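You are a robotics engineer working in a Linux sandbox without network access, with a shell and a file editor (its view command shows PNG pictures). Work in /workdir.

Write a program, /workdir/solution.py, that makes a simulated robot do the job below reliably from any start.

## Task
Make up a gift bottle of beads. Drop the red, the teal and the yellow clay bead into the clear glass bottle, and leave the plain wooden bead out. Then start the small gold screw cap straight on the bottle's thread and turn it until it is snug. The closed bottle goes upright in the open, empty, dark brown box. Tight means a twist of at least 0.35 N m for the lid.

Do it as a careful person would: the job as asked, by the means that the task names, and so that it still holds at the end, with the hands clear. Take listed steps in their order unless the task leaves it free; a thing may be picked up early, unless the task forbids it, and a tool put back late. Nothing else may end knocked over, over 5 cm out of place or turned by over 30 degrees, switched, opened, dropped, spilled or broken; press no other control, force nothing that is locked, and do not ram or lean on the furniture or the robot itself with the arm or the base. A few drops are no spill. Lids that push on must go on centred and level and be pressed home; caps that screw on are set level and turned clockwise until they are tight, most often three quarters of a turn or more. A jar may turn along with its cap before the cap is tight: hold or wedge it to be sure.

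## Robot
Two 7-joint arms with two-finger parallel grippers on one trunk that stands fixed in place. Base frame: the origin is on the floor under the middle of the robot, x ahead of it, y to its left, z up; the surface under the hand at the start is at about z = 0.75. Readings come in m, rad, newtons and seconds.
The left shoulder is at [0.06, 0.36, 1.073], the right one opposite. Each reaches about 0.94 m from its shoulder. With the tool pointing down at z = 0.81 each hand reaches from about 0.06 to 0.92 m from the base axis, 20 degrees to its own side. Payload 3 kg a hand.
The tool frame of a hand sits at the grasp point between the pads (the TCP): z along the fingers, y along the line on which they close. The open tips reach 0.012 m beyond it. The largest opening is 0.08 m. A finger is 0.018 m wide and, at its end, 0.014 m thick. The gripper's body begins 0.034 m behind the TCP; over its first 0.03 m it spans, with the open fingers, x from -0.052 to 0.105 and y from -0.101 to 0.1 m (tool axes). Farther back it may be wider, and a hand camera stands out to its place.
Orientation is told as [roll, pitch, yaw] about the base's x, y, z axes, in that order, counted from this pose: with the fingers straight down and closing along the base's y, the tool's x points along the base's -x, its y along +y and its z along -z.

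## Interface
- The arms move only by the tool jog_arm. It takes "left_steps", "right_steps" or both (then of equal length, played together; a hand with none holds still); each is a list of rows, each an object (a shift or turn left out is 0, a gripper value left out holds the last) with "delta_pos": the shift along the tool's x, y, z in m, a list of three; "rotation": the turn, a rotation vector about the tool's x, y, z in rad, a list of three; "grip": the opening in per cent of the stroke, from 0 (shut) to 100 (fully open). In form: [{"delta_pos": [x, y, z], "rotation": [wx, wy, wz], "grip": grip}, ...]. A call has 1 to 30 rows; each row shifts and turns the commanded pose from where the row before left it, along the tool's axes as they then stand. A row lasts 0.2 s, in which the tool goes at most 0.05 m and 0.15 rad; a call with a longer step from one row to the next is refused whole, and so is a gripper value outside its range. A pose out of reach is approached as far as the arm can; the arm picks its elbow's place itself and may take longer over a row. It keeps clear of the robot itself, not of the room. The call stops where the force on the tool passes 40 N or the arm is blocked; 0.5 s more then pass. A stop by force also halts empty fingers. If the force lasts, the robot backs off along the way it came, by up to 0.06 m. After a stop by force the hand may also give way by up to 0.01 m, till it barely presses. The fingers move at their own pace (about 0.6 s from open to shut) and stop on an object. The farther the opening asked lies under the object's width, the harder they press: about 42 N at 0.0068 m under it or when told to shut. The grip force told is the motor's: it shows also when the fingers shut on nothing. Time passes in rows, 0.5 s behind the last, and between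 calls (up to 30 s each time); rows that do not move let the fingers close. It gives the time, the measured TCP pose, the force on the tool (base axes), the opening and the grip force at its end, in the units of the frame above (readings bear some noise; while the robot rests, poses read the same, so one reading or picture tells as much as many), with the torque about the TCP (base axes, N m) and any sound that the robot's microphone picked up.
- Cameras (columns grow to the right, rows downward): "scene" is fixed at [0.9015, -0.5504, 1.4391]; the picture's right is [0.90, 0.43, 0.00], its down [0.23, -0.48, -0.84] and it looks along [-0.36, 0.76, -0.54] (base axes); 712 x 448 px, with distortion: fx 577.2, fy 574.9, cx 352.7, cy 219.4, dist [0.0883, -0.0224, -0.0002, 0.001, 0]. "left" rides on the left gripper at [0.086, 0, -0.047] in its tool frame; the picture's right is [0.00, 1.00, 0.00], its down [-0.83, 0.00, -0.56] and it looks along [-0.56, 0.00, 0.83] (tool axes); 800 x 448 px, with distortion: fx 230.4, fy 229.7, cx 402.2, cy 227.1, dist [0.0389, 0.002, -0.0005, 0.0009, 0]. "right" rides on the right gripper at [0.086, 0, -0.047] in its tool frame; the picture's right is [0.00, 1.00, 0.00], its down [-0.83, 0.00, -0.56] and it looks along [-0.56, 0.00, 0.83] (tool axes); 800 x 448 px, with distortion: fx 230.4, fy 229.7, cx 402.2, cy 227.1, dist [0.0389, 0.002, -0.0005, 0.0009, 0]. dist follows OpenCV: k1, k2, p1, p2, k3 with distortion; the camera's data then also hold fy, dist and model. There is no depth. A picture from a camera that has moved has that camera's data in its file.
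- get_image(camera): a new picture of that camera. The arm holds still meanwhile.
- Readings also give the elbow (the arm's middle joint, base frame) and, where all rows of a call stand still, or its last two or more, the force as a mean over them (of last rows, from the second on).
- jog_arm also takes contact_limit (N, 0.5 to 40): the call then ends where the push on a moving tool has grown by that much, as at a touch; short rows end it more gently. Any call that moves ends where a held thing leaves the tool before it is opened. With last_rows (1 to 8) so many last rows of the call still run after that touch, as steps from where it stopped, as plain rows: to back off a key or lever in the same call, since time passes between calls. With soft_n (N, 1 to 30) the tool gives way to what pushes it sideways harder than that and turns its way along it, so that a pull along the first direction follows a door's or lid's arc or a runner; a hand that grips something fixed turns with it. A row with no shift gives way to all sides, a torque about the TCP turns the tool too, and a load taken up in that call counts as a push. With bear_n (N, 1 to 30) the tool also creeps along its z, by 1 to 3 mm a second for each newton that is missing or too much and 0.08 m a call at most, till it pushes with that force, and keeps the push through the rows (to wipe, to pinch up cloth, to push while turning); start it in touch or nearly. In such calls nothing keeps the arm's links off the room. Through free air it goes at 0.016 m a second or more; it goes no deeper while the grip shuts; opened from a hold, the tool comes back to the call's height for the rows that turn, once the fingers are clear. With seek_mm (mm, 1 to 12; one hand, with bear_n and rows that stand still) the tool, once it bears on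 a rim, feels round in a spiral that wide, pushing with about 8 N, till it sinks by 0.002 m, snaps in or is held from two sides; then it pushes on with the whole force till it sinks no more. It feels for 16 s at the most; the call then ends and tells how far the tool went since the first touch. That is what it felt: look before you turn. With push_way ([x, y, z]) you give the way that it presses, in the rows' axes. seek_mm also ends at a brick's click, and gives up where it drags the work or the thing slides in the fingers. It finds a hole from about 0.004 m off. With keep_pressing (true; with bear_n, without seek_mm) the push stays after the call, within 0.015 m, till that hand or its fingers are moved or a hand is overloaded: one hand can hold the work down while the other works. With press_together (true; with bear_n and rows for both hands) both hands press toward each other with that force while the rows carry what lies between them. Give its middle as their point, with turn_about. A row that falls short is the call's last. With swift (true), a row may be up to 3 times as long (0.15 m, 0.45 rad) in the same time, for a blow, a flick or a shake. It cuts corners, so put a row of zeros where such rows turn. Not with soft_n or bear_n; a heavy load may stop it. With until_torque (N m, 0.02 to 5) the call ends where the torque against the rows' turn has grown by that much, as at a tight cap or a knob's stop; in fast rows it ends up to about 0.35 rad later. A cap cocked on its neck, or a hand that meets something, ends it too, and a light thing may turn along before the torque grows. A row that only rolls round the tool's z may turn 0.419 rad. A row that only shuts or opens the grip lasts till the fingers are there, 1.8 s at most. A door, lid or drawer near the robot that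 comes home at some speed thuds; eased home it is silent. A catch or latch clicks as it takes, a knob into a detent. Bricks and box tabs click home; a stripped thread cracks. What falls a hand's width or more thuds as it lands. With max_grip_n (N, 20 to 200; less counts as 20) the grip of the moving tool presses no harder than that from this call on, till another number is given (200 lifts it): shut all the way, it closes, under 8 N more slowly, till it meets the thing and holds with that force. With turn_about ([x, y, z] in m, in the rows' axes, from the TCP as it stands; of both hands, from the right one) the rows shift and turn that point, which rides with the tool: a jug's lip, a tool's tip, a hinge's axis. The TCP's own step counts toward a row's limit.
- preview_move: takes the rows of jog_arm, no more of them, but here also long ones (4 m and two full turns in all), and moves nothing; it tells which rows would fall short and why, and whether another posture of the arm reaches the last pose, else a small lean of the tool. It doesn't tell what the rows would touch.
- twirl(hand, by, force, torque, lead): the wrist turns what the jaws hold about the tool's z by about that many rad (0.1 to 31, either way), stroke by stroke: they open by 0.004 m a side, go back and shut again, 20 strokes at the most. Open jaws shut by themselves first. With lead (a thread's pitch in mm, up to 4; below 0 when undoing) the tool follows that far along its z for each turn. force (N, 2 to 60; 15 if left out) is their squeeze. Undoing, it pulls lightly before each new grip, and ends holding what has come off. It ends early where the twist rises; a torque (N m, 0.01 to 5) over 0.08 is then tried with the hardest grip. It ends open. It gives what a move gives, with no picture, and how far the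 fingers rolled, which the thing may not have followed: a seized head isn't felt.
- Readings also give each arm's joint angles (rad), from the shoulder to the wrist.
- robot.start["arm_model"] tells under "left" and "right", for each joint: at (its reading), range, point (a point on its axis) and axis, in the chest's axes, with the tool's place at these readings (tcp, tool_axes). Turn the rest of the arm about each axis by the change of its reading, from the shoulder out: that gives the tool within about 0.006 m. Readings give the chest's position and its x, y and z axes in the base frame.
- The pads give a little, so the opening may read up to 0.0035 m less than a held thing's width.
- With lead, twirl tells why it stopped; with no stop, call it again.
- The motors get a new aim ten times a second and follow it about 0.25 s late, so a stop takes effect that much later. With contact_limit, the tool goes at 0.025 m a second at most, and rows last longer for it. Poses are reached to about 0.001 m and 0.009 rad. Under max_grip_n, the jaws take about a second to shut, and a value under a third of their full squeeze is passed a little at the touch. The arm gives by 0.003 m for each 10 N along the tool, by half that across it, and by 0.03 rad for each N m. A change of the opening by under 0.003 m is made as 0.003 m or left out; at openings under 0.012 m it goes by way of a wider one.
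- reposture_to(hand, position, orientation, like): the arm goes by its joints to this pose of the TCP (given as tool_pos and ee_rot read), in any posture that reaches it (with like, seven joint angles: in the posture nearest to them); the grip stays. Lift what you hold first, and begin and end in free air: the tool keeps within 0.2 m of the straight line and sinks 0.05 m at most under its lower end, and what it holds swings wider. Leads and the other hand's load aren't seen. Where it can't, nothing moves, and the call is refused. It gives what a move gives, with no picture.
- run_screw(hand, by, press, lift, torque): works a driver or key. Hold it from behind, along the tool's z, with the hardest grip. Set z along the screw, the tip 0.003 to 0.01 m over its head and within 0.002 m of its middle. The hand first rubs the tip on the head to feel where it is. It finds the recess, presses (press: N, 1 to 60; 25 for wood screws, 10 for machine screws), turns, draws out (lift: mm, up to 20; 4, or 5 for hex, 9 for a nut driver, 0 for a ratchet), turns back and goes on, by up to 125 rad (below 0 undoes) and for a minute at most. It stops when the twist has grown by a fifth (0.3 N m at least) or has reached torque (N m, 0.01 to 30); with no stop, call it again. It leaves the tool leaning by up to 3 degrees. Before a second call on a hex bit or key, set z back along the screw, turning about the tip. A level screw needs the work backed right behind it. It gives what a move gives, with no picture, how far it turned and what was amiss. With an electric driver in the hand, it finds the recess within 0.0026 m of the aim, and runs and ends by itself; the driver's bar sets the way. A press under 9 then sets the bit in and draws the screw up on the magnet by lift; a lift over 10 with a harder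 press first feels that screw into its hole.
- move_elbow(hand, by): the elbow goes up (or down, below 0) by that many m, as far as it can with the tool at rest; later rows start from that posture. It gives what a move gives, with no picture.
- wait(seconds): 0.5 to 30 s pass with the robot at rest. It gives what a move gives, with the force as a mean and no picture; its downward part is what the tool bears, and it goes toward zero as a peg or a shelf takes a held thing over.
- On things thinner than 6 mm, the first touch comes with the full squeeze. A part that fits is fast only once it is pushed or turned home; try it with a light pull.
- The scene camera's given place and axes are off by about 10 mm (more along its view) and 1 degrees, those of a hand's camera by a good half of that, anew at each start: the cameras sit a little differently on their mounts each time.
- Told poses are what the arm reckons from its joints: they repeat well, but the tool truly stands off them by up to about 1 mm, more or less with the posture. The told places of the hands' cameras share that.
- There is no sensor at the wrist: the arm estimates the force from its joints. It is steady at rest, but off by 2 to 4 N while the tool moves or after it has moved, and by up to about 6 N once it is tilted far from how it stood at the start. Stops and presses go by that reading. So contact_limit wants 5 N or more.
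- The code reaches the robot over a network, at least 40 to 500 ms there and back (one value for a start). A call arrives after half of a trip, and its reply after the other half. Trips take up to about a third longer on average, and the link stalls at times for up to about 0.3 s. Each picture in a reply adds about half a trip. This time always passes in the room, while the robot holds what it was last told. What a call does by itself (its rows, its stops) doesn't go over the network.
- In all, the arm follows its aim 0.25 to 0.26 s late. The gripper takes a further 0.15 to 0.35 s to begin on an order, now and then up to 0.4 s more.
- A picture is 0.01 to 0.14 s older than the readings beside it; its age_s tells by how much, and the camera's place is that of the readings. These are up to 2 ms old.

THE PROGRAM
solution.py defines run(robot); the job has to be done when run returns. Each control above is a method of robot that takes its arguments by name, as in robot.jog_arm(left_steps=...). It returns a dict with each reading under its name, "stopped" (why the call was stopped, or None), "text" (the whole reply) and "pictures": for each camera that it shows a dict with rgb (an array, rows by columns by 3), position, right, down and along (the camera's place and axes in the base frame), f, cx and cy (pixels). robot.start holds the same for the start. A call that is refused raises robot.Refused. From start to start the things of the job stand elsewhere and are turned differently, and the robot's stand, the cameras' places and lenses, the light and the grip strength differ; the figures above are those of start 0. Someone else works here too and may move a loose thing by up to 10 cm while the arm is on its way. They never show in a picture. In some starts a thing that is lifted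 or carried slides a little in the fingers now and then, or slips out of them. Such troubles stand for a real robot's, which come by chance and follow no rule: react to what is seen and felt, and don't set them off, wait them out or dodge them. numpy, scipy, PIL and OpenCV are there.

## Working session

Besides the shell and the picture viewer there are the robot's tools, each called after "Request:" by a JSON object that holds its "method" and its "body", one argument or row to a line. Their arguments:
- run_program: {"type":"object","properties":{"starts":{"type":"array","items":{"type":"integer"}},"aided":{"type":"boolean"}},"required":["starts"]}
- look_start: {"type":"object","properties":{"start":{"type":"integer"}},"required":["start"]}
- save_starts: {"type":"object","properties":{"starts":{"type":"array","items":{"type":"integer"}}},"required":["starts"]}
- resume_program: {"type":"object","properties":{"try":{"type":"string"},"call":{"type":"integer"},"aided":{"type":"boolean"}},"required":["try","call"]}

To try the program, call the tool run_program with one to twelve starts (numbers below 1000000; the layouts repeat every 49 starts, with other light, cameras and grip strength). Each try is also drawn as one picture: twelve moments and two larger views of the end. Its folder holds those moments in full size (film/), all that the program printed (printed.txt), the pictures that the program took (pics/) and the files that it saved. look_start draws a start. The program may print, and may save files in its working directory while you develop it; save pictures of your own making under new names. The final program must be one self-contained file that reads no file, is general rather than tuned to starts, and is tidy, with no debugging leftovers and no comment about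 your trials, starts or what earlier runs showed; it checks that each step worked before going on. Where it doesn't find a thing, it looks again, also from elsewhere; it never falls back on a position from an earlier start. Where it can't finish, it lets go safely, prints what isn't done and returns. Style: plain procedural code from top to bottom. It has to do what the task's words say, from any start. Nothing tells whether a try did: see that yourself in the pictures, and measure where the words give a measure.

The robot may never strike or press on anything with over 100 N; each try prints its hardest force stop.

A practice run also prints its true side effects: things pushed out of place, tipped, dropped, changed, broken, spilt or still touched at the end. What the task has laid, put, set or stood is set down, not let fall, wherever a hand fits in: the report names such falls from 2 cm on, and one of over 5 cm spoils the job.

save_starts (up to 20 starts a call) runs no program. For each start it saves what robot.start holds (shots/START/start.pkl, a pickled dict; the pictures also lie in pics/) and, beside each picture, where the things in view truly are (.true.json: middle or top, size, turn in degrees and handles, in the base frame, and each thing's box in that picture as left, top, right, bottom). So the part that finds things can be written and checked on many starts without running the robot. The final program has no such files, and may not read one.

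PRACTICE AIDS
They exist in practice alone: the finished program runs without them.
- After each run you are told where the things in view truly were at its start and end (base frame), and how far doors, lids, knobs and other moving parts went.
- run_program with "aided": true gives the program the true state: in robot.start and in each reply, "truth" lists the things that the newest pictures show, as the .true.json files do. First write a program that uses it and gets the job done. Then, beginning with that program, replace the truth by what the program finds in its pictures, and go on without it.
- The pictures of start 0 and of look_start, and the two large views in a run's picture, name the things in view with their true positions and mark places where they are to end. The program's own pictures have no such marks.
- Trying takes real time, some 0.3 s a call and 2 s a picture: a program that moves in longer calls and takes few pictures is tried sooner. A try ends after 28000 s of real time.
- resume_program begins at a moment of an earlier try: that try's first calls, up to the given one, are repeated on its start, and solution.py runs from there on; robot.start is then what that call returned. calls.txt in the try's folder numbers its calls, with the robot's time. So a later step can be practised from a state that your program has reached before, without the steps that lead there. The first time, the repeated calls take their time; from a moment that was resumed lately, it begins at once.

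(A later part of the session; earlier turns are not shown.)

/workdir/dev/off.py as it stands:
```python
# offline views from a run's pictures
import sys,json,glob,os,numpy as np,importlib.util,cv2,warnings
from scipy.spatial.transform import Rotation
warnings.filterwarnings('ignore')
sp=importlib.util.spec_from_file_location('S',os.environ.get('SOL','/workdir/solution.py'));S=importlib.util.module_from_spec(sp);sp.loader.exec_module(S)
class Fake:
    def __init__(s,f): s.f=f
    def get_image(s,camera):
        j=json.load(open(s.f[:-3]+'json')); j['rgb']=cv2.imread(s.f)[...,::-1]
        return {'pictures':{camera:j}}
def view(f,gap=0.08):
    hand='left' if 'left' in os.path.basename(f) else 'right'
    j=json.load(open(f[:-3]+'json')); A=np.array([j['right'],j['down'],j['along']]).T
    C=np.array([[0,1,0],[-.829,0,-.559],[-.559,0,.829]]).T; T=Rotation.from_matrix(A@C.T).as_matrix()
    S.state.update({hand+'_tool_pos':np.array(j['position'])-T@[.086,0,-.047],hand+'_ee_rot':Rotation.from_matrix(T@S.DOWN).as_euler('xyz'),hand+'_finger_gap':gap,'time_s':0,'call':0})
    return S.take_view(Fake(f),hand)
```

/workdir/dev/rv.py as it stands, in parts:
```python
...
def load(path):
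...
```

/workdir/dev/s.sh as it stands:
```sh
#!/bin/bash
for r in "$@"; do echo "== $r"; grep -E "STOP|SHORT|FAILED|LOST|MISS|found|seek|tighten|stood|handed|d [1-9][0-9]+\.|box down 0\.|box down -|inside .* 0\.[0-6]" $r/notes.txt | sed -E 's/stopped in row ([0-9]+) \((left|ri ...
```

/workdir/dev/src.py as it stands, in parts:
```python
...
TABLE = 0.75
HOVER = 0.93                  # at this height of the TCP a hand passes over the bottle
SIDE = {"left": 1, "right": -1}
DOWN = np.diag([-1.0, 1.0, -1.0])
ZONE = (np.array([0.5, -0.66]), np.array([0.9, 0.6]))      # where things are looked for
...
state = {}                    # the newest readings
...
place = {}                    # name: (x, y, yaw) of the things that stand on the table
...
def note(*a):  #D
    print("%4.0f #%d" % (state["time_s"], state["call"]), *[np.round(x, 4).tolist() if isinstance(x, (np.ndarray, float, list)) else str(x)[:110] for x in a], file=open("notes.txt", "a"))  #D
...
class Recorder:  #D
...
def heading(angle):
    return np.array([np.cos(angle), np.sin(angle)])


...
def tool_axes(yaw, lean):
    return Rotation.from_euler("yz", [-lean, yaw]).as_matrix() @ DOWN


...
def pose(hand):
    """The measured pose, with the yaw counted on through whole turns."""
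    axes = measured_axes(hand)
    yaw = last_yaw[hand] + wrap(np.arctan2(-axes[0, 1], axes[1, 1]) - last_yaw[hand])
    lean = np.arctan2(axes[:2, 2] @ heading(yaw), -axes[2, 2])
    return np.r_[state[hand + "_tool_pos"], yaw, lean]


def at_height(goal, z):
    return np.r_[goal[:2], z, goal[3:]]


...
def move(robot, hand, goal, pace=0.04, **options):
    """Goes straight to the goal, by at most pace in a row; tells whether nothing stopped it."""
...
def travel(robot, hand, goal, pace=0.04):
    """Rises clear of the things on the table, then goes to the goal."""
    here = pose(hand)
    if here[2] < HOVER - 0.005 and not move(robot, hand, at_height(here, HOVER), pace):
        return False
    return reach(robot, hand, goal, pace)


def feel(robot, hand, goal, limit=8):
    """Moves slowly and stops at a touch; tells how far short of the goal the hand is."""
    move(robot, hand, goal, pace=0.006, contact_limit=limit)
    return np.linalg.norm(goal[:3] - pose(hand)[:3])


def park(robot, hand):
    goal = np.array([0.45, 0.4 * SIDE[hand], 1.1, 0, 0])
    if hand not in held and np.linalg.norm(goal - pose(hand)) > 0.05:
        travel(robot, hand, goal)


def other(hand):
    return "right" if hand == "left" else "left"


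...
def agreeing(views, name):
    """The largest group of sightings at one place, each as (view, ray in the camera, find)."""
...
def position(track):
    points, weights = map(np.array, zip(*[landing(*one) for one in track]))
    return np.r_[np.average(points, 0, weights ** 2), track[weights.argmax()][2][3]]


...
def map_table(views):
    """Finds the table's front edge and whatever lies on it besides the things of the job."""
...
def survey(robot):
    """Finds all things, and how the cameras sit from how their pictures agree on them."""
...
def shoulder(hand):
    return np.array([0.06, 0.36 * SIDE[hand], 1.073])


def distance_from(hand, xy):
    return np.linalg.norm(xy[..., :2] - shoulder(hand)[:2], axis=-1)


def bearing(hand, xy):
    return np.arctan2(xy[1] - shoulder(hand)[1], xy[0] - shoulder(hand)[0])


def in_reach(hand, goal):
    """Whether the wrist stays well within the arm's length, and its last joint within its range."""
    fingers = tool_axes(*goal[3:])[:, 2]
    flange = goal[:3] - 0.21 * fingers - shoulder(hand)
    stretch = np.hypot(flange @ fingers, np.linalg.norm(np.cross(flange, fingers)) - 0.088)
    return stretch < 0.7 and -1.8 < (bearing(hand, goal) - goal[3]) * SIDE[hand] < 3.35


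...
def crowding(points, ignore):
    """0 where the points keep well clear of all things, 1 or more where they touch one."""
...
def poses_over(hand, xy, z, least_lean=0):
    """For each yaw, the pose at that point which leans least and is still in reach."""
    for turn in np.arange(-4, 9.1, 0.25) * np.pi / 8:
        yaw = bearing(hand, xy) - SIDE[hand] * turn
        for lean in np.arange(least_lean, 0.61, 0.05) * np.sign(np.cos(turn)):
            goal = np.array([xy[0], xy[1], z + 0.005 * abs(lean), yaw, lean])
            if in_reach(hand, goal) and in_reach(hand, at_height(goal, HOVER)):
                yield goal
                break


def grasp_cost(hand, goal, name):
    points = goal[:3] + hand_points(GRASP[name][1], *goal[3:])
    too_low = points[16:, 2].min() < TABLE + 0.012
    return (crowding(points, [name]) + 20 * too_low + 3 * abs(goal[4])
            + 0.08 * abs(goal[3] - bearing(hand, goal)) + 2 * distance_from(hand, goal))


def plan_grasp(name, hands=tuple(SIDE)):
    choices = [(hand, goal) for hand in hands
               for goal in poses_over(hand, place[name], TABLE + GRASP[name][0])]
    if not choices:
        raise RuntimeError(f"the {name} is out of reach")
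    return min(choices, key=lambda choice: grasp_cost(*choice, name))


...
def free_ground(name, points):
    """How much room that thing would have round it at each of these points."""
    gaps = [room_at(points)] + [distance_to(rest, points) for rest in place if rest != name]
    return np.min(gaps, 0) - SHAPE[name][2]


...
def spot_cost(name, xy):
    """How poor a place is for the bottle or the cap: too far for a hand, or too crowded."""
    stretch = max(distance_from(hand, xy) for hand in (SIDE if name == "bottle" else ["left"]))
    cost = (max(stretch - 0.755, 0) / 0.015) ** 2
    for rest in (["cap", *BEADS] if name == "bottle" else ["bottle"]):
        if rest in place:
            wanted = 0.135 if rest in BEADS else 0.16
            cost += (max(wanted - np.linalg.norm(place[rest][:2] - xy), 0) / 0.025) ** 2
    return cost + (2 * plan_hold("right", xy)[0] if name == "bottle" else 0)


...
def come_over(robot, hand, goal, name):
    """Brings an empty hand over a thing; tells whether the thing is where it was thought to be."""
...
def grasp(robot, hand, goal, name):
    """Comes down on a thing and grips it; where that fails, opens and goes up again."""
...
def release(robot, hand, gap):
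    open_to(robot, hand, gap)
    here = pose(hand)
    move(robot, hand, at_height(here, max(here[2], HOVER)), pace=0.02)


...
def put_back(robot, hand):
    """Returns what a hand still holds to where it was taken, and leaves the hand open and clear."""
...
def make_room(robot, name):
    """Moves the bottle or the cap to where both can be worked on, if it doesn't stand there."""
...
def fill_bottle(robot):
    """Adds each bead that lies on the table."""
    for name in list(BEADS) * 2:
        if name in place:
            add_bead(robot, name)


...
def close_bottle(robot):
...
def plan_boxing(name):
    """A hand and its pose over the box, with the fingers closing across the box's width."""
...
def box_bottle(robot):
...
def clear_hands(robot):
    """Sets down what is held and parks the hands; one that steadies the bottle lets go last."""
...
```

View /workdir/dev/v438.png

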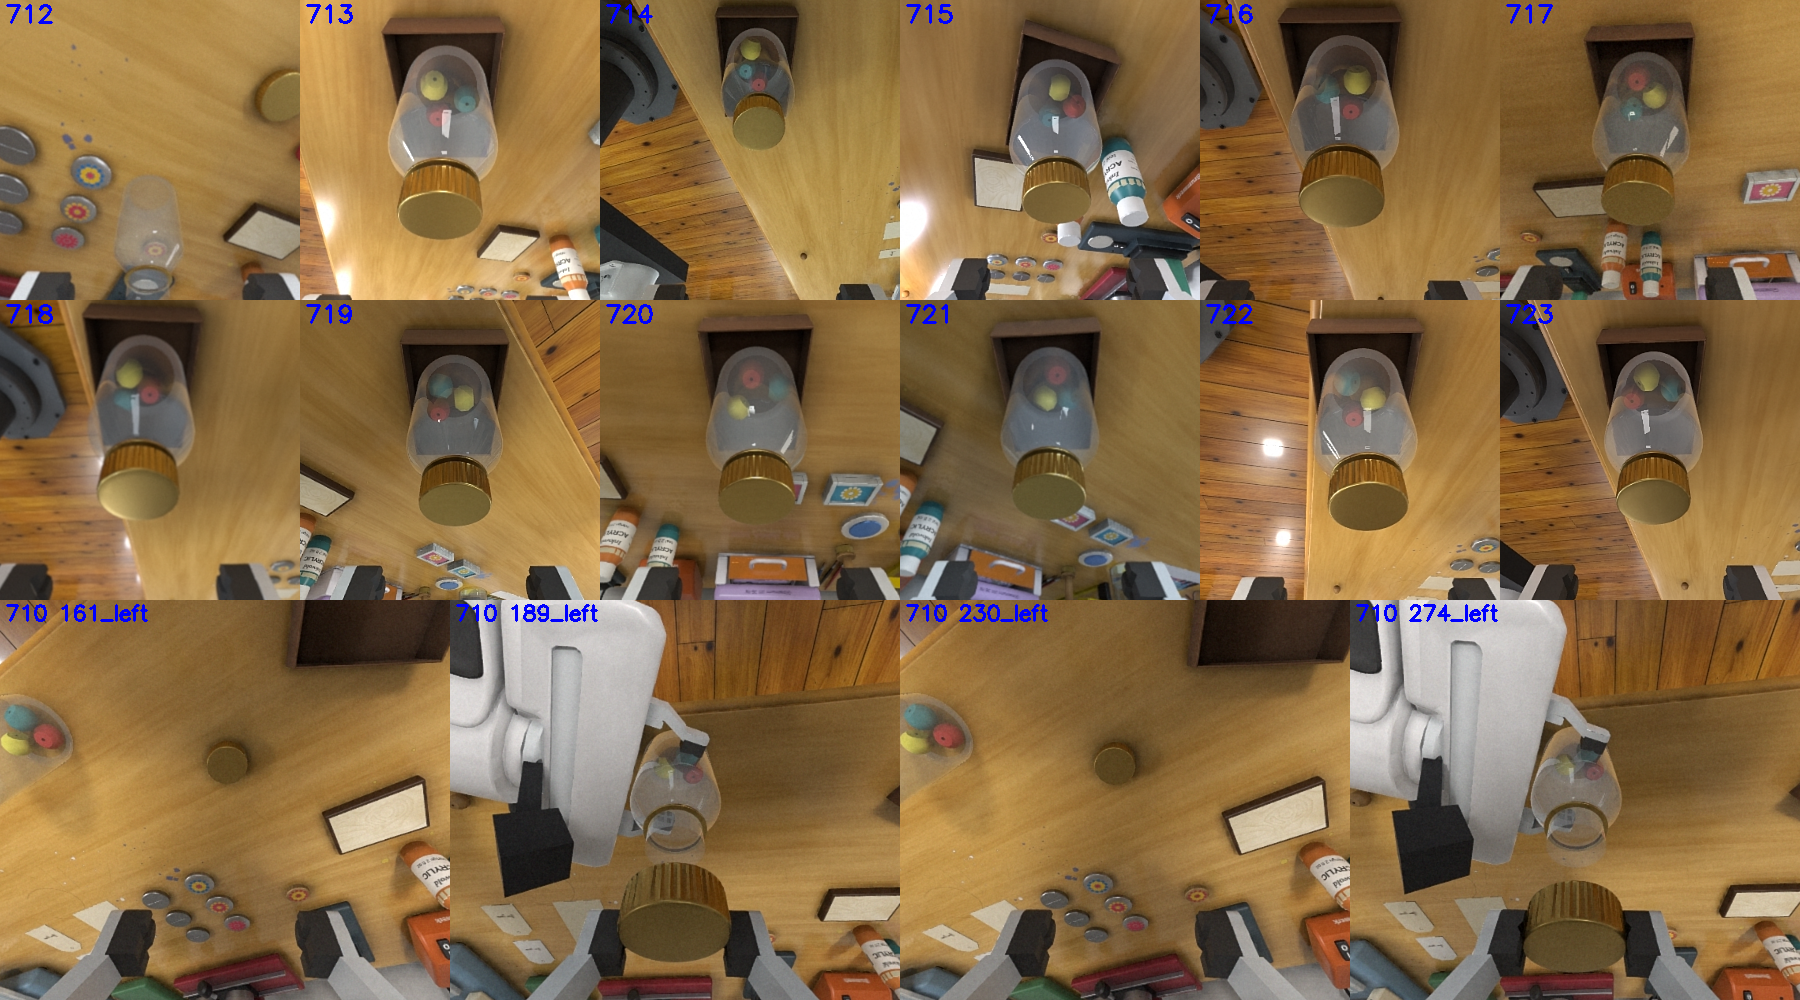

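```bash
cd /workdir && cat dev/build.py; ls -t dev/drv* dev/d_* 2>/dev/null | head; f=$(ls -t dev/*.py | xargs grep -l "^def run" | grep -v "src\|final" | head -1); echo $f; cat $f; cat > dev/t23.py <<'E'
import numpy as np
def reach(z,l,lim):
    for d in np.arange(1.0,0.5,-0.001):
        ok=True
        for zz in (z+0.005*l,0.93):
            f=np.array([np.sin(l),-np.cos(l)]); w=np.array([d,zz-1.073])-0.21*f
            ok&=np.hypot(w@f,abs(w[0]*f[1]-w[1]*f[0])-0.088)<lim
        if ok: return round(d,3)
for z in (0.7645,0.872):
    for lim in (0.7,0.71,0.715): print(z,lim,[reach(z,l,lim) for l in (0,.3,.5,.6,.65,.7,.8,.9,1.0)])
E
python dev/t23.py
```

```text
import sys,re
# build.py | build.py final | build.py RUN CALL | build.py drv FILE
s=open('dev/src.py').read()
a=sys.argv[1:]
if a==['final']:
    s=''.join(l for l in s.splitlines(True) if not l.rstrip().endswith('#D')).replace('#F ','')
elif a and a[0]=='drv':
    s+='\n'+open(a[1]).read()
elif a:
    s=s.replace('RESUME = None','RESUME = (%r, %s)'%(a[0],a[1]))
open('solution.py','w').write(s); compile(s,'solution.py','exec')
dev/d6.py
import json, glob
def run(robot):
    warnings.filterwarnings("ignore", "All-NaN slice")
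    robot = Recorder(robot); state.update(robot.start); last_yaw.update(left=0, right=0.6)
    survey(robot)
    place.pop("cap", None); [place.pop(b, None) for b in BEADS]
    views = [*survey_views(robot, "left"), *survey_views(robot, "right")]
    place["cap"] = np.array([0.587, 0.032, 0]); map_table(views); place["cap"] = np.array([0.67, 0, 0])
    try: close_bottle(robot); box_bottle(robot); print("done")
    except RuntimeError as e: print(e)
    pickle.dump(robot.replies, open("replies.pkl", "wb"))
    clear_hands(robot)
0.7645 0.7 [np.float64(0.781), np.float64(0.833), np.float64(0.858), np.float64(0.867), np.float64(0.87), np.float64(0.873), np.float64(0.876), np.float64(0.875), np.float64(0.872)]
0.7645 0.71 [np.float64(0.791), np.float64(0.843), np.float64(0.868), np.float64(0.877), np.float64(0.88), np.float64(0.883), np.float64(0.886), np.float64(0.886), np.float64(0.883)]
0.7645 0.715 [np.float64(0.796), np.float64(0.848), np.float64(0.873), np.float64(0.882), np.float64(0.886), np.float64(0.888), np.float64(0.891), np.float64(0.891), np.float64(0.888)]
0.872 0.7 [np.float64(0.784), np.float64(0.845), np.float64(0.875), np.float64(0.887), np.float64(0.892), np.float64(0.896), np.float64(0.902), np.float64(0.906), np.float64(0.906)]
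0.872 0.71 [np.float64(0.794), np.float64(0.855), np.float64(0.885), np.float64(0.897), np.float64(0.902), np.float64(0.906), np.float64(0.912), np.float64(0.916), np.float64(0.916)]
0.872 0.715 [np.float64(0.799), np.float64(0.86), np.float64(0.89), np.float64(0.902), np.float64(0.907), np.float64(0.911), np.float64(0.917), np.float64(0.921), np.float64(0.921)]
```

```bash
cd /workdir && cat > dev/d7.py <<'E'
def stretch_of(hand, goal):
    fingers = tool_axes(*goal[3:])[:, 2]
    flange = goal[:3] - 0.21 * fingers - shoulder(hand)
    return np.hypot(flange @ fingers, np.linalg.norm(np.cross(flange, fingers)) - 0.088)
def run(robot):
    robot = Recorder(robot); state.update(robot.start)
    hand = "right"; park(robot, "left")
    b = 0.45
    for turn, lean in ((0, 0.65), (0, 0.85), (np.pi, -0.65), (np.pi, -0.85)):
        travel(robot, hand, np.r_[0.7, -0.1, 1.0, b + turn, 0])
        for lim in (0.70, 0.708, 0.713, 0.717):
            d = 1.0
            while max(stretch_of(hand, np.r_[shoulder(hand)[:2] + d * heading(b), z, b + turn, lean]) for z in (0.92, 0.98)) > lim: d -= 0.0005
            g = np.r_[shoulder(hand)[:2] + d * heading(b), 0.98, b + turn, lean]
            ok = reach(robot, hand, g); e = (pose(hand) - g) * 1e3
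            short = feel(robot, hand, at_height(g, 0.92))
            print(turn > 0, lean, lim, "d %.3f" % d, ok, e.round(1), "short %.1f" % (short * 1e3), str(state["stopped"])[:50], state[hand + "_ft_force"], state[hand + "_joint angles"])
            move(robot, hand, g)
E
python dev/build.py drv dev/d7.py
```

```text
(no output)
```

Request:
{"method": "run_program", "body": {
  "starts": [710],
  "aided": true
}}

```text
start 710: the program ran to its end; ended at 117 s after 82 calls; force stops 0; side effects: none; picture: runs/071_start710/film.png
truly, at the start (base frame, m): clay bead middle [0.698, -0.062, 0.758], turned -27.0 degrees; gift bottle middle [0.628, -0.122, 0.814], turned 179.0 degrees; clay bead middle [0.617, -0.346, 0.758], turned 93.0 degrees; clay bead middle [0.646, -0.448, 0.758], turned -173.0 degrees; kraft gift box inside top [0.663, 0.142, 0.752], turned 62.0 degrees; wood bead middle [0.64, -0.38, 0.758], turned 0.0 degrees; kraft gift box middle [0.663, 0.142, 0.765], turned 62.0 degrees
truly, at the end (base frame, m): clay bead middle [0.698, -0.062, 0.758], turned -27.0 degrees; gift bottle middle [0.628, -0.122, 0.814], turned 179.0 degrees; clay bead middle [0.617, -0.346, 0.758], turned 93.0 degrees; clay bead middle [0.646, -0.448, 0.758], turned -173.0 degrees; kraft gift box inside top [0.663, 0.142, 0.752], turned 62.0 degrees; lid middle [0.72, 0.0, 0.758], turned 0.0 degrees; badge front middle [0.87, -0.13, 0.754], turned -90.0 degrees; wooden plaque middle [0.865, 0.115, 0.756], turned -90.0 degrees; wooden rosette middle [0.96, -0.01, 0.754], turned -90.0 degrees; badge front middle [0.93, -0.13, 0.754], turned -90.0 degrees; separated paint bottle middle [0.945, 0.15, 0.8], turned -90.0 degrees; kraft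 gift box middle [0.663, 0.142, 0.765], turned 62.0 degrees; badge back middle [0.87, -0.21, 0.753], turned -90.0 degrees; badge front middle [0.99, -0.13, 0.754], turned -90.0 degrees; badge back middle [0.93, -0.21, 0.753], turned -90.0 degrees; separated paint bottle middle [0.99, 0.2, 0.8], turned -90.0 degrees
truly, parts that move: glue gun trigger slides from 0 (shut) to 14 (open) mm: -0 at the start, -0 to -0 on the way, -0 at the end; glue gun base power switch turns from -7 (shut) to 7 (open) degrees: -7 at the start, -7 to -7 on the way, -7 at the end; paint shaker power switch turns from -7 (shut) to 7 (open) degrees: -7 at the start, -7 to -7 on the way, -7 at the end
False 0.65 0.7 d 0.896 True [ 0.1  0.2  0.7 -1.2  1. ] short 0.9 None [1.1, -0.2, 3.4] [0.384, 1.136, 0.119, 0.911, -0.185, 0.447, 0.087]
False 0.65 0.708 d 0.904 True [-0.1  0.2 -0.3  0.2 -4. ] short 0.5 None [-1.7, 0.7, 3.1] [0.391, 1.201, 0.119, 0.792, -0.175, 0.497, 0.072]
False 0.65 0.713 d 0.909 True [ 0.5  0.1 -0.7 -0.8 -6. ] short 0.8 None [-0.8, -1.4, 1.0] [0.393, 1.255, 0.133, 0.691, -0.159, 0.55, 0.042]
False 0.65 0.717 d 0.913 True [-0.1  0.6 -0.2 -0.3  4. ] short 1.2 None [-2.7, 0.0, 1.9] [0.408, 1.325, 0.124, 0.557, -0.15, 0.613, 0.042]
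False 0.85 0.7 d 0.911 True [ 0.4  0.3  0.5 -0.2 -2. ] short 0.9 None [-3.8, 0.0, 1.5] [0.401, 1.199, 0.077, 0.899, -0.173, 0.195, 0.101]
False 0.85 0.708 d 0.919 True [ 0.2  0.3 -0.5 -1.7  2. ] short 0.8 None [-1.1, -0.8, 3.0] [0.407, 1.262, 0.084, 0.782, -0.164, 0.25, 0.086]
False 0.85 0.713 d 0.924 True [ 0.1 -0.3  0.1 -0.8 -6. ] short 1.2 None [0.0, 0.4, 2.1] [0.408, 1.311, 0.093, 0.688, -0.152, 0.302, 0.068]
False 0.85 0.717 d 0.928 True [-0.3  0.3  0.5  7.3  3. ] short 0.7 None [-0.8, -0.1, 2.0] [0.419, 1.403, 0.093, 0.515, -0.138, 0.38, 0.051]
True -0.65 0.7 d 0.896 False [  -48.6   -41.4     7.  -1966.1  1171. ] short 91.6 None [-2.1, -1.2, 1.1] [0.169, 1.264, 0.635, 0.438, -0.112, 1.342, -1.283]
True -0.65 0.708 d 0.904 False [  -60.1   -45.8     4.2 -1925.3  1147.1] short 99.2 None [-2.9, -1.6, 1.2] [0.154, 1.232, 0.623, 0.503, -0.106, 1.337, -1.314]
True -0.65 0.713 d 0.909 False [  -66.7   -49.2     3.1 -1898.   1128.1] short 104.4 None [-0.4, -3.0, 2.0] [0.171, 1.243, 0.606, 0.466, -0.112, 1.37, -1.332]
True -0.65 0.717 d 0.913 False [  -71.1   -51.3     2.1 -1891.2  1125. ] short 108.3 None [-0.4, -2.1, 1.9] [0.204, 1.285, 0.6, 0.374, -0.122, 1.414, -1.342]
True -0.85 0.7 d 0.911 False [-8.7900e+01 -6.1700e+01  1.5000e+00 -1.6678e+03  1.2461e+03] short 124.1 None [-1.5, -3.5, 2.0] [0.187, 1.208, 0.553, 0.48, -0.131, 1.482, -1.539]
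True -0.85 0.708 d 0.919 False [-9.7300e+01 -6.5200e+01  8.0000e-01 -1.6300e+03  1.2101e+03] short 131.6 None [-2.2, 0.0, 1.5] [0.211, 1.223, 0.524, 0.44, -0.131, 1.508, -1.567]
True -0.85 0.713 d 0.924 False [-1.0330e+02 -6.7500e+01 -3.0000e-01 -1.5952e+03  1.1872e+03] short 137.4 None [-2.1, -1.6, 2.9] [0.215, 1.21, 0.517, 0.459, -0.152, 1.508, -1.592]
True -0.85 0.717 d 0.928 False [ -108.4   -69.7    -1.6 -1566.5  1157.1] short 142.0 None [-4.4, -0.8, 0.8] [0.225, 1.213, 0.511, 0.449, -0.178, 1.522, -1.614]
```

```bash
cd /workdir && cut -c1-230 runs/071_start710/notes.txt | head -5; sed -n 30,46p runs/071_start710/calls.txt; python - <<'E'
import pickle
s=pickle.load(open('shots/900/start.pkl','rb'))
for h in('left','right'):
    m=s['arm_model'][h]; print(h,[j['range'] for j in (m['joints'] if 'joints' in m else [])] or m)
E
```

```text
  70 #39 SHORT right [0.7, -0.1, 1.0, 3.5916, 0.0] [0.8207, -0.0106, 0.9866, 1.6094, 0.534] [0.173, 1.278, 0.644, 0.419, -0.106, 1.333, -1.264]
  73 #42 SHORT right [0.8668, 0.0297, 0.98, 3.5916, -0.65] [0.8182, -0.0117, 0.987, 1.6255, 0.521] [0.169, 1.265, 0.637, 0.433, -0.108, 1.344, -1.276]
  79 #47 SHORT right [0.874, 0.0332, 0.98, 3.5916, -0.65] [0.8139, -0.0126, 0.9842, 1.6663, 0.4971] [0.194, 1.29, 0.628, 0.375, -0.124, 1.389, -1.309]
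  84 #52 SHORT right [0.8785, 0.0354, 0.98, 3.5916, -0.65] [0.8118, -0.0138, 0.9831, 1.6936, 0.4781] [0.159, 1.229, 0.616, 0.499, -0.117, 1.349, -1.325]
  90 #57 SHORT right [0.8821, 0.0371, 0.98, 3.5916, -0.65] [0.811, -0.0142, 0.9821, 1.7004, 0.475] [0.171, 1.243, 0.606, 0.466, -0.112, 1.37, -1.332]
30 53.9 s jog_arm
31 55.0 s jog_arm
32 58.3 s jog_arm
33 59.5 s jog_arm
34 60.6 s jog_arm
35 63.8 s jog_arm
36 65.1 s jog_arm
37 67.7 s jog_arm
38 68.8 s jog_arm
39 69.8 s jog_arm
40 70.9 s jog_arm
41 71.9 s jog_arm
42 73.1 s jog_arm
43 74.1 s jog_arm
44 75.2 s jog_arm
45 76.2 s jog_arm
46 77.2 s jog_arm
left {'at': [0.30369, -0.16755, 0.09599, 2.00451, 0.01449, 1.30568, 0.39567], 'range': [[-2.86234, 2.86234], [-1.72788, 1.72788], [-2.86234, 2.86234], [0.10472, 3.03687], [-2.86234, 2.86234], [-0.57596, 3.12414], [-3.64774, 2.07694]], 'point': [[0.06, 0.36, 0.0], [0.06, 0.36, 0.0], [0.0097, 0.3758, 0.3116], [0.0846, 0.344, 0.3253], [0.4462, 0.1922, 0.3036], [0.4462, 0.1922, 0.3036], [0.5273, 0.1587, 0.1964]], 'axis': [[0.0, 0.0, -1.0], [0.299, 0.9543, 0.0], [0.1592, -0.0499, -0.986], [0.3878, 0.9216, 0.016], [-0.8907, 0.3703, 0.2637], [0.3844, 0.9232, 0.0021], [0.0008, -0.0026, 1.0]], 'slides': [False, False, False, False, False, False, False], 'tcp': [0.5273, 0.1589, 0.0964], 'tool_axes': [[-1.0, -0.0011, 0.0008], [-0.0011, 1.0, 0.0026], [-0.0008, 0.0026, -1.0]]}
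right {'at': [0.01257, -0.37769, 0.03595, 2.40716, 0.01553, 1.11369, 0.04171], 'range': [[-2.86234, 2.86234], [-1.72788, 1.72788], [-2.86234, 2.86234], [0.10472, 3.03687], [-2.86234, 2.86234], [-0.57596, 3.12414], [-3.64774, 2.07694]], 'point': [[0.06, -0.36, 0.0], [0.06, -0.36, 0.0], [-0.0565, -0.3615, 0.2937], [0.0201, -0.3575, 0.3241], [0.4005, -0.3413, 0.228], [0.4005, -0.3413, 0.228], [0.4883, -0.3378, 0.1208]], 'axis': [[0.0, 0.0, 1.0], [-0.0125, 0.9999, 0.0], [-0.3687, -0.0046, 0.9295], [-0.046, 0.9989, -0.0133], [0.8959, 0.0354, -0.4429], [-0.0391, 0.9992, 0.0007], [-0.0018, 0.0006, -1.0]], 'slides': [False, False, False, False, False, False, False], 'tcp': [0.4881, -0.3377, 0.0208], 'tool_axes': [[-1.0, 0.0026, 0.0018], [0.0026, 1.0, 0.0006], [-0.0018, 0.0006, -1.0]]}
```

View /workdir/runs/071_start710/film.png

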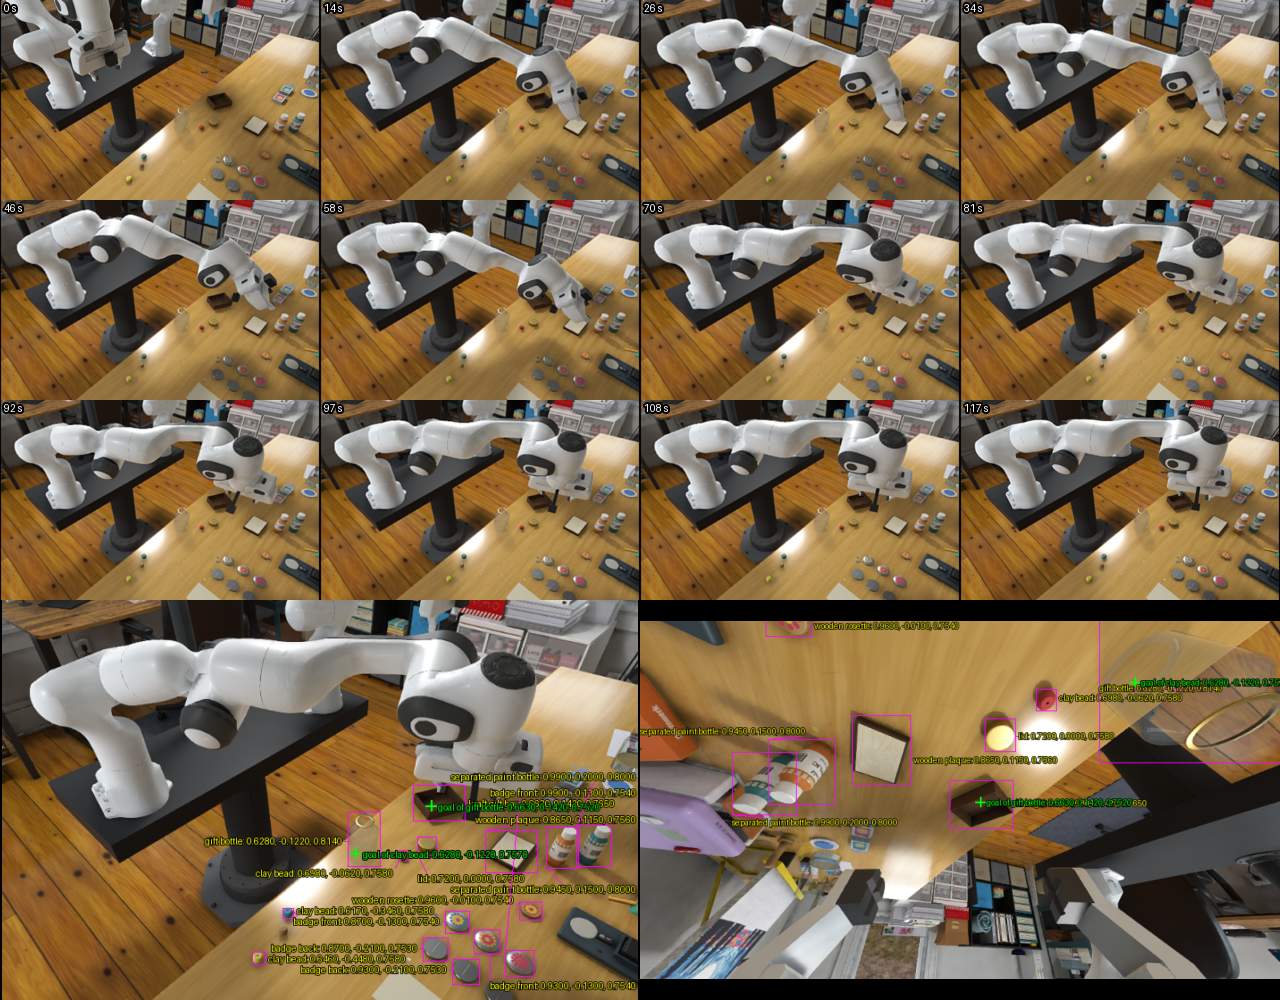

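```bash
cd /workdir && python - <<'E'
s=open('dev/src.py').read()
def rep(a,b):
    global s
    assert s.count(a)==1,a
    s=s.replace(a,b)
rep('''    """Rises clear of the things on the table, then goes to the goal."""
    here = pose(hand)
    if here[2] < HOVER - 0.005 and not move(robot, hand, at_height(here, HOVER), pace):
        return False
''','''    """Rises clear of the things on the table, then goes to the goal by a way within reach."""
    here = pose(hand)
    if here[2] < HOVER - 0.005 and not move(robot, hand, at_height(here, HOVER), pace):
        return False
    way = np.linspace(pose(hand), goal, 13)[1:-1]
    if max(stretch(hand, step) for step in way) > FULL_STRETCH:
        nearer = shoulder(hand)[:2] + 0.65 * heading(bearing(hand, way[5]))
        note("DETOUR", hand, pose(hand), goal)  #D
        move(robot, hand, np.r_[nearer, way[5][2:]], pace)
''')
rep('''def in_reach(hand, goal):
    """Whether the wrist stays well within the arm's length, and its last joint within its range."""
    fingers = tool_axes(*goal[3:])[:, 2]
    flange = goal[:3] - 0.21 * fingers - shoulder(hand)
    stretch = np.hypot(flange @ fingers, np.linalg.norm(np.cross(flange, fingers)) - 0.088)
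    return stretch < 0.7 and -1.8 < (bearing(hand, goal) - goal[3]) * SIDE[hand] < 3.35
''','''def stretch(hand, goal):
    """How far the wrist is from the shoulder."""
    fingers = tool_axes(*goal[3:])[:, 2]
    flange = goal[:3] - 0.21 * fingers - shoulder(hand)
    return np.hypot(flange @ fingers, np.linalg.norm(np.cross(flange, fingers)) - 0.088)


def in_reach(hand, goal):
    """Whether arm and last joint allow a pose; the arm stretches fully only at the utmost lean."""
    length = np.interp(abs(goal[4]), (0.6, 0.7), (0.7, FULL_STRETCH))
    turn = (bearing(hand, goal) - goal[3]) * SIDE[hand]
    return stretch(hand, goal) < length and -1.8 < turn < 3.35
''')
rep('np.arange(least_lean, 0.61, 0.05)','np.arange(least_lean, 0.71, 0.05)')
rep('''    too_low = points[16:, 2].min() < TABLE + 0.012
    return (crowding(points, [name]) + 20 * too_low + 3 * abs(goal[4])
''','''    too_low = max(TABLE + 0.012 - points[16:, 2].min(), 0)
    return (crowding(points, [name]) + 2000 * too_low + 3 * abs(goal[4])
''')
rep('''    stretch = max(distance_from(hand, xy) for hand in (SIDE if name == "bottle" else ["left"]))
    cost = (max(stretch - 0.755, 0) / 0.015) ** 2
''','''    distance = max(distance_from(hand, xy) for hand in (SIDE if name == "bottle" else ["left"]))
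    cost = (max(distance - 0.755, 0) / 0.015) ** 2
''')
rep('''SIDE = {"left": 1, "right": -1}
''','''FULL_STRETCH = 0.717          # from shoulder to wrist, with the elbow all but straight
SIDE = {"left": 1, "right": -1}
''')
open('dev/src.py','w').write(s)
E
grep -n "stretch" dev/src.py | cut -c1-110; python dev/build.py; cat > dev/t24.py <<'E'
import sys; sys.path.insert(0,'dev')
from off import *
F=sorted(glob.glob('runs/070_start712/pics/*.png'))[3:13]
V=[view(f) for f in F]
tr={n:S.agreeing(V,n) for n in("bottle","cap","box",*S.BEADS)}
S.place.update({n:S.position(t) for n,t in tr.items() if t}); S.map_table(V); print({k:v.round(3).tolist() for k,v in S.place.items()})
for n,pts in (('bottle',[(0.875,-0.007),(0.885,0),(0.897,0)]),('red bead',[(0.83,0),(0.85,0),(0.86,0),(0.87,0),(0.875,0),(0.88,0)]),('cap',[(0.82,0),(0.85,0.0)])):
    old=S.place[n]
    for p in pts:
        S.place[n]=np.r_[p,0]
        try: h,g=S.plan_grasp(n); print(n,p,h,g.round(3),'turn %.2f'%(g[3]-S.bearing(h,g)),'cost %.2f'%S.grasp_cost(h,g,n),'st %.3f'%S.stretch(h,g))
        except RuntimeError as e: print(p,e)
    S.place[n]=old
S.place['closed bottle']=np.array([0.57,-0.1,0])
for p in ((0.895,0),(0.95,0.3),(0.87,0.05)):
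    S.place['box']=np.r_[p,0.4]; print(p,S.plan_boxing('closed bottle'))
E
python dev/t24.py
```

```text
172:    if max(stretch(hand, step) for step in way) > FULL_STRETCH:
634:def stretch(hand, goal):
642:    """Whether arm and last joint allow a pose; the arm stretches fully only at the utmost lean."""
645:    return stretch(hand, goal) < length and -1.8 < turn < 3.35
{'bottle': [0.783, -0.04, 0.0], 'cap': [0.719, 0.05, 0.0], 'box': [0.737, 0.342, -1.087], 'red bead': [0.751, 0.113, 0.0], 'teal bead': [0.568, -0.099, 0.0], 'yellow bead': [0.779, -0.301, 0.0]}
bottle (0.875, -0.007) right [ 0.875 -0.007  0.875  0.212  0.65 ] turn -0.20 cost 3.74 st 0.698
bottle (0.885, 0) left [ 0.885  0.     0.876 -0.215  0.7  ] turn 0.20 cost 3.92 st 0.705
bottle (0.897, 0) left [ 0.897  0.     0.876 -0.21   0.7  ] turn 0.20 cost 4.58 st 0.716
red bead (0.83, 0) left [ 0.83   0.     0.767 -3.383 -0.45 ] turn -2.95 cost 25.41 st 0.698
red bead (0.85, 0) right [ 0.85   0.     0.768  3.275 -0.65 ] turn 2.85 cost 24.83 st 0.700
red bead (0.86, 0) right [ 0.86   0.     0.768  3.27  -0.7  ] turn 2.85 cost 29.42 st 0.706
red bead (0.87, 0) right [ 0.87   0.     0.768  3.265 -0.7  ] turn 2.85 cost 29.47 st 0.715
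(0.875, 0) the red bead is out of reach
(0.88, 0) the red bead is out of reach
cap (0.82, 0) right [ 0.82   0.     0.768  3.388 -0.4  ] turn 2.95 cost 25.24 st 0.695
cap (0.85, 0.0) right [ 0.85   0.     0.769  3.275 -0.65 ] turn 2.85 cost 24.94 st 0.700
(0.895, 0) ('right', array([0.895     , 0.        , 0.8775    , 0.40705785, 0.7       ]))
(0.95, 0.3) ('left', array([0.95      , 0.3       , 0.87725   , 0.32538521, 0.65      ]))
(0.87, 0.05) ('left', array([ 0.87      ,  0.05      ,  0.87625   , -0.16916867,  0.45      ]))
```

Request:
{"method": "run_program", "body": {
  "starts": [712],
  "aided": true
}}

```text
start 712: the program ran to its end; ended at 390 s after 252 calls; force stops 0; side effects: none; picture: runs/072_start712/film.png
truly, at the start (base frame, m): clay bead middle [0.752, 0.114, 0.758], turned -19.0 degrees; gift bottle middle [0.785, -0.041, 0.814], turned -48.0 degrees; clay bead middle [0.572, -0.099, 0.758], turned 28.0 degrees; clay bead middle [0.782, -0.298, 0.758], turned 122.0 degrees; kraft gift box inside top [0.733, 0.347, 0.752], turned 118.0 degrees; wood bead middle [0.64, -0.33, 0.758], turned 0.0 degrees
truly, at the end (base frame, m): clay bead middle [0.723, 0.364, 0.764], turned 129.0 degrees; gift bottle middle [0.733, 0.348, 0.816], turned -52.0 degrees; clay bead middle [0.718, 0.337, 0.766], turned -115.0 degrees; clay bead middle [0.739, 0.333, 0.764], turned -157.0 degrees; kraft gift box inside top [0.733, 0.347, 0.752], turned 118.0 degrees; lid middle [0.733, 0.348, 0.875], turned 86.0 degrees; wood bead middle [0.64, -0.33, 0.758], turned 0.0 degrees; kraft gift box middle [0.733, 0.347, 0.765], turned 118.0 degrees
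truly, parts that move: glue gun base power switch turns from -7 (shut) to 7 (open) degrees: -7 at the start, -7 to -7 on the way, -7 at the end; roller embosser plate slides from 0 (shut) to 250 (open) mm: 0 at the start, 0 to 0 on the way, 0 at the end; resin lamp start button slides from 0 (shut) to 2 (open) mm: -0 at the start, -0 to -0 on the way, -0 at the end
done
```

```bash
cd /workdir && bash dev/s.sh runs/072*; grep -E "DETOUR|grasp bottle|shift" runs/072*/notes.txt | cut -c1-170; sed -i "s/^for n,pts in/S.place['bottle']=np.array([0.57,-0.1,0])\nfor n,pts in/" dev/t24.py; python dev/t24.py | grep -E "^red|^cap"
cat > dev/d8.py <<'E'
def run(robot):
    global CAP_LEAN
    warnings.filterwarnings("ignore", "All-NaN slice")
    robot = Recorder(robot); state.update(robot.start)
    survey(robot)
    make_room(robot, "bottle")
    # lay two beads at the edge of reach
    for name in ("red bead", "yellow bead"):
        hand, goal = plan_grasp(name)
        come_over(robot, hand, goal, name); goal[:2] = place[name][:2]
        if not grasp(robot, hand, goal, name): continue
        old = place[name]
        d = 0.882 if name == "red bead" else 0.868
        pts = np.array([shoulder(hand)[:2] + d * heading(-SIDE[hand] * a) for a in np.arange(0.3, 0.75, 0.01)])
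        pts = pts[[distance_from(hand, p) <= distance_from(other(hand), p) + 0.03 for p in pts]]
        xy = pts[free_ground(name, pts).argmax()]
        place[name] = np.r_[xy, 0]
        try: there = plan_grasp(name, [hand])[1]
        except RuntimeError as e: print(e); put_back(robot, hand); place[name] = old; continue
        print(name, "to", there.round(3), "cost %.1f" % grasp_cost(hand, there, name), free_ground(name, pts).max())
        travel(robot, hand, at_height(there, HOVER)); feel(robot, hand, there + [0, 0, 0.003, 0, 0]); release(robot, hand, 0.036); park(robot, hand)
    CAP_LEAN = 0.7
    try: fill_bottle(robot); close_bottle(robot); box_bottle(robot); print("done")
    except RuntimeError as e: print(e)
    pickle.dump(robot.replies, open("replies.pkl", "wb"))
    clear_hands(robot)
E
python dev/build.py drv dev/d8.py
```

```text
== runs/072_start712
 332 #212 tighten ..0.61 0.59 shed 0.63 0.8812
  59 #43 shift bottle to [0.611, 0.11] lift 0.044
  64 #45 grasp bottle right [0.7848, -0.0416, 0.8722, 0.4138, 0.05] gap 0.0333 F 28.8
 164 #109 shift bottle to [0.656, -0.1] lift 0.016
 168 #111 grasp bottle left [0.6096, 0.1095, 0.872, -0.428, 0.0] gap 0.034 F 28.9
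red bead (0.83, 0) left [ 0.83   0.     0.767 -3.284 -0.45 ] turn -2.85 cost 3.28 st 0.700
red bead (0.85, 0) left [ 0.85   0.     0.768 -3.078 -0.65 ] turn -2.65 cost 3.90 st 0.706
red bead (0.86, 0) right [ 0.86   0.     0.768  3.368 -0.65 ] turn 2.95 cost 6.13 st 0.708
red bead (0.87, 0) left [ 0.87   0.     0.768 -3.265 -0.7  ] turn -2.85 cost 8.53 st 0.715
cap (0.82, 0) left [ 0.82   0.     0.768 -3.388 -0.4  ] turn -2.95 cost 3.13 st 0.695
cap (0.85, 0.0) right [ 0.85   0.     0.769  3.078 -0.65 ] turn 2.65 cost 3.94 st 0.706
```

Request:
{"method": "run_program", "body": {
  "starts": [709,718,706],
  "aided": true
}}

```text
start 709: the program ran to its end; ended at 322 s after 149 calls; force stops 0; side effects: none; picture: runs/073_start709/film.png
truly, at the start (base frame, m): clay bead middle [0.671, -0.148, 0.758], turned -2.0 degrees; gift bottle middle [0.783, -0.26, 0.814], turned -6.0 degrees; clay bead middle [0.803, -0.198, 0.758], turned 105.0 degrees; clay bead middle [0.684, -0.284, 0.758], turned 26.0 degrees; kraft gift box inside top [0.682, 0.192, 0.752], turned 85.0 degrees; wood bead middle [0.64, -0.28, 0.758], turned 0.0 degrees
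truly, at the end (base frame, m): clay bead middle [0.866, 0.003, 0.76], turned 15.0 degrees; gift bottle middle [0.612, -0.042, 0.814], turned -8.0 degrees; clay bead middle [0.803, -0.198, 0.758], turned 105.0 degrees; clay bead middle [0.906, -0.074, 0.76], turned 111.0 degrees; kraft gift box inside top [0.682, 0.192, 0.752], turned 85.0 degrees; wood bead middle [0.64, -0.28, 0.758], turned 0.0 degrees
truly, parts that move: roller embosser plate slides from 0 (shut) to 250 (open) mm: 0 at the start, 0 to 0 on the way, 0 at the end; roller embosser folder turns from 0 (shut) to 110 (open) degrees: -0 at the start, -0 to -0 on the way, -0 at the end; glue gun base power switch turns from -7 (shut) to 7 (open) degrees: -7 at the start, -7 to -7 on the way, -7 at the end; glue gun trigger slides from 0 (shut) to 14 (open) mm: -0 at the start, -0 to -0 on the way, -0 at the end
red bead to [ 0.85   0.032  0.768  3.111 -0.7  ] cost 7.4 0.029468997240066526
yellow bead to [ 0.878 -0.071  0.768  3.187 -0.65 ] cost 7.3 0.0075000010877847665
the red bead didn't get into the bottle

start 718: the program ran to its end; ended at 1027 s after 640 calls; force stops 0; side effects: none; picture: runs/073_start718/film.png
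truly, at the start (base frame, m): clay bead middle [0.786, -0.15, 0.758], turned 177.0 degrees; gift bottle middle [0.631, -0.088, 0.814], turned 119.0 degrees; clay bead middle [0.786, -0.371, 0.758], turned 142.0 degrees; clay bead middle [0.62, -0.393, 0.758], turned -38.0 degrees; kraft gift box inside top [0.617, 0.324, 0.752], turned 84.0 degrees; wood bead middle [0.64, -0.33, 0.758], turned 0.0 degrees
truly, at the end (base frame, m): clay bead middle [0.628, -0.107, 0.762], turned -15.0 degrees; gift bottle middle [0.633, -0.089, 0.814], turned 116.0 degrees; clay bead middle [0.639, -0.072, 0.764], turned 140.0 degrees; clay bead middle [0.644, -0.094, 0.764], turned -52.0 degrees; kraft gift box inside top [0.617, 0.324, 0.752], turned 84.0 degrees; kraft gift box middle [0.617, 0.324, 0.765], turned 84.0 degrees; wood bead middle [0.64, -0.33, 0.758], turned 0.0 degrees; lid middle [0.633, -0.089, 0.873], turned 75.0 degrees
truly, parts that move: roller embosser folder turns from 0 (shut) to 110 (open) degrees: -0 at the start, -0 to -0 on the way, -0 at the end; roller embosser plate slides from 0 (shut) to 250 (open) mm: 0 at the start, 0 to 0 on the way, 0 at the end; glue gun base power switch turns from -7 (shut) to 7 (open) degrees: -7 at the start, -7 to -7 on the way, -7 at the end; glue gun trigger slides from 0 (shut) to 14 (open) mm: -0 at the start, -0 to -0 on the way, -0 at the end
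yellow bead to [ 0.838  0.025  0.768  3.111 -0.65 ] cost 3.9 0.0755000029206276
the bottle didn't get into the box

start 706: the program ran to its end; ended at 995 s after 680 calls; force stops 0; side effects: none; picture: runs/073_start706/film.png
truly, at the start (base frame, m): clay bead middle [0.8, 0.016, 0.758], turned 105.0 degrees; gift bottle middle [0.601, -0.085, 0.814], turned 124.0 degrees; clay bead middle [0.544, -0.236, 0.758], turned 54.0 degrees; clay bead middle [0.756, -0.144, 0.758], turned -137.0 degrees; kraft gift box inside top [0.691, 0.187, 0.752], turned -91.0 degrees; kraft gift box middle [0.691, 0.187, 0.765], turned -91.0 degrees; wood bead middle [0.59, -0.38, 0.758], turned 0.0 degrees; lid middle [0.67, 0.0, 0.758], turned 0.0 degrees
truly, at the end (base frame, m): clay bead middle [0.582, 0.113, 0.762], turned 171.0 degrees; gift bottle middle [0.565, 0.116, 0.814], turned 124.0 degrees; clay bead middle [0.548, 0.111, 0.762], turned -110.0 degrees; clay bead middle [0.562, 0.128, 0.764], turned -168.0 degrees; kraft gift box inside top [0.691, 0.187, 0.752], turned -91.0 degrees; wood bead middle [0.59, -0.38, 0.758], turned 0.0 degrees; lid middle [0.565, 0.116, 0.873], turned -72.0 degrees
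truly, parts that move: paint shaker power switch turns from -7 (shut) to 7 (open) degrees: -7 at the start, -7 to -7 on the way, -7 at the end; glue gun base power switch turns from -7 (shut) to 7 (open) degrees: -7 at the start, -7 to -7 on the way, -7 at the end; glue gun trigger slides from 0 (shut) to 14 (open) mm: -0 at the start, -0 to -0 on the way, -0 at the end
red bead to [ 0.85  -0.032  0.768 -3.111 -0.7  ] cost 13.5 0.036650392085313795
the bottle didn't get into the box
```

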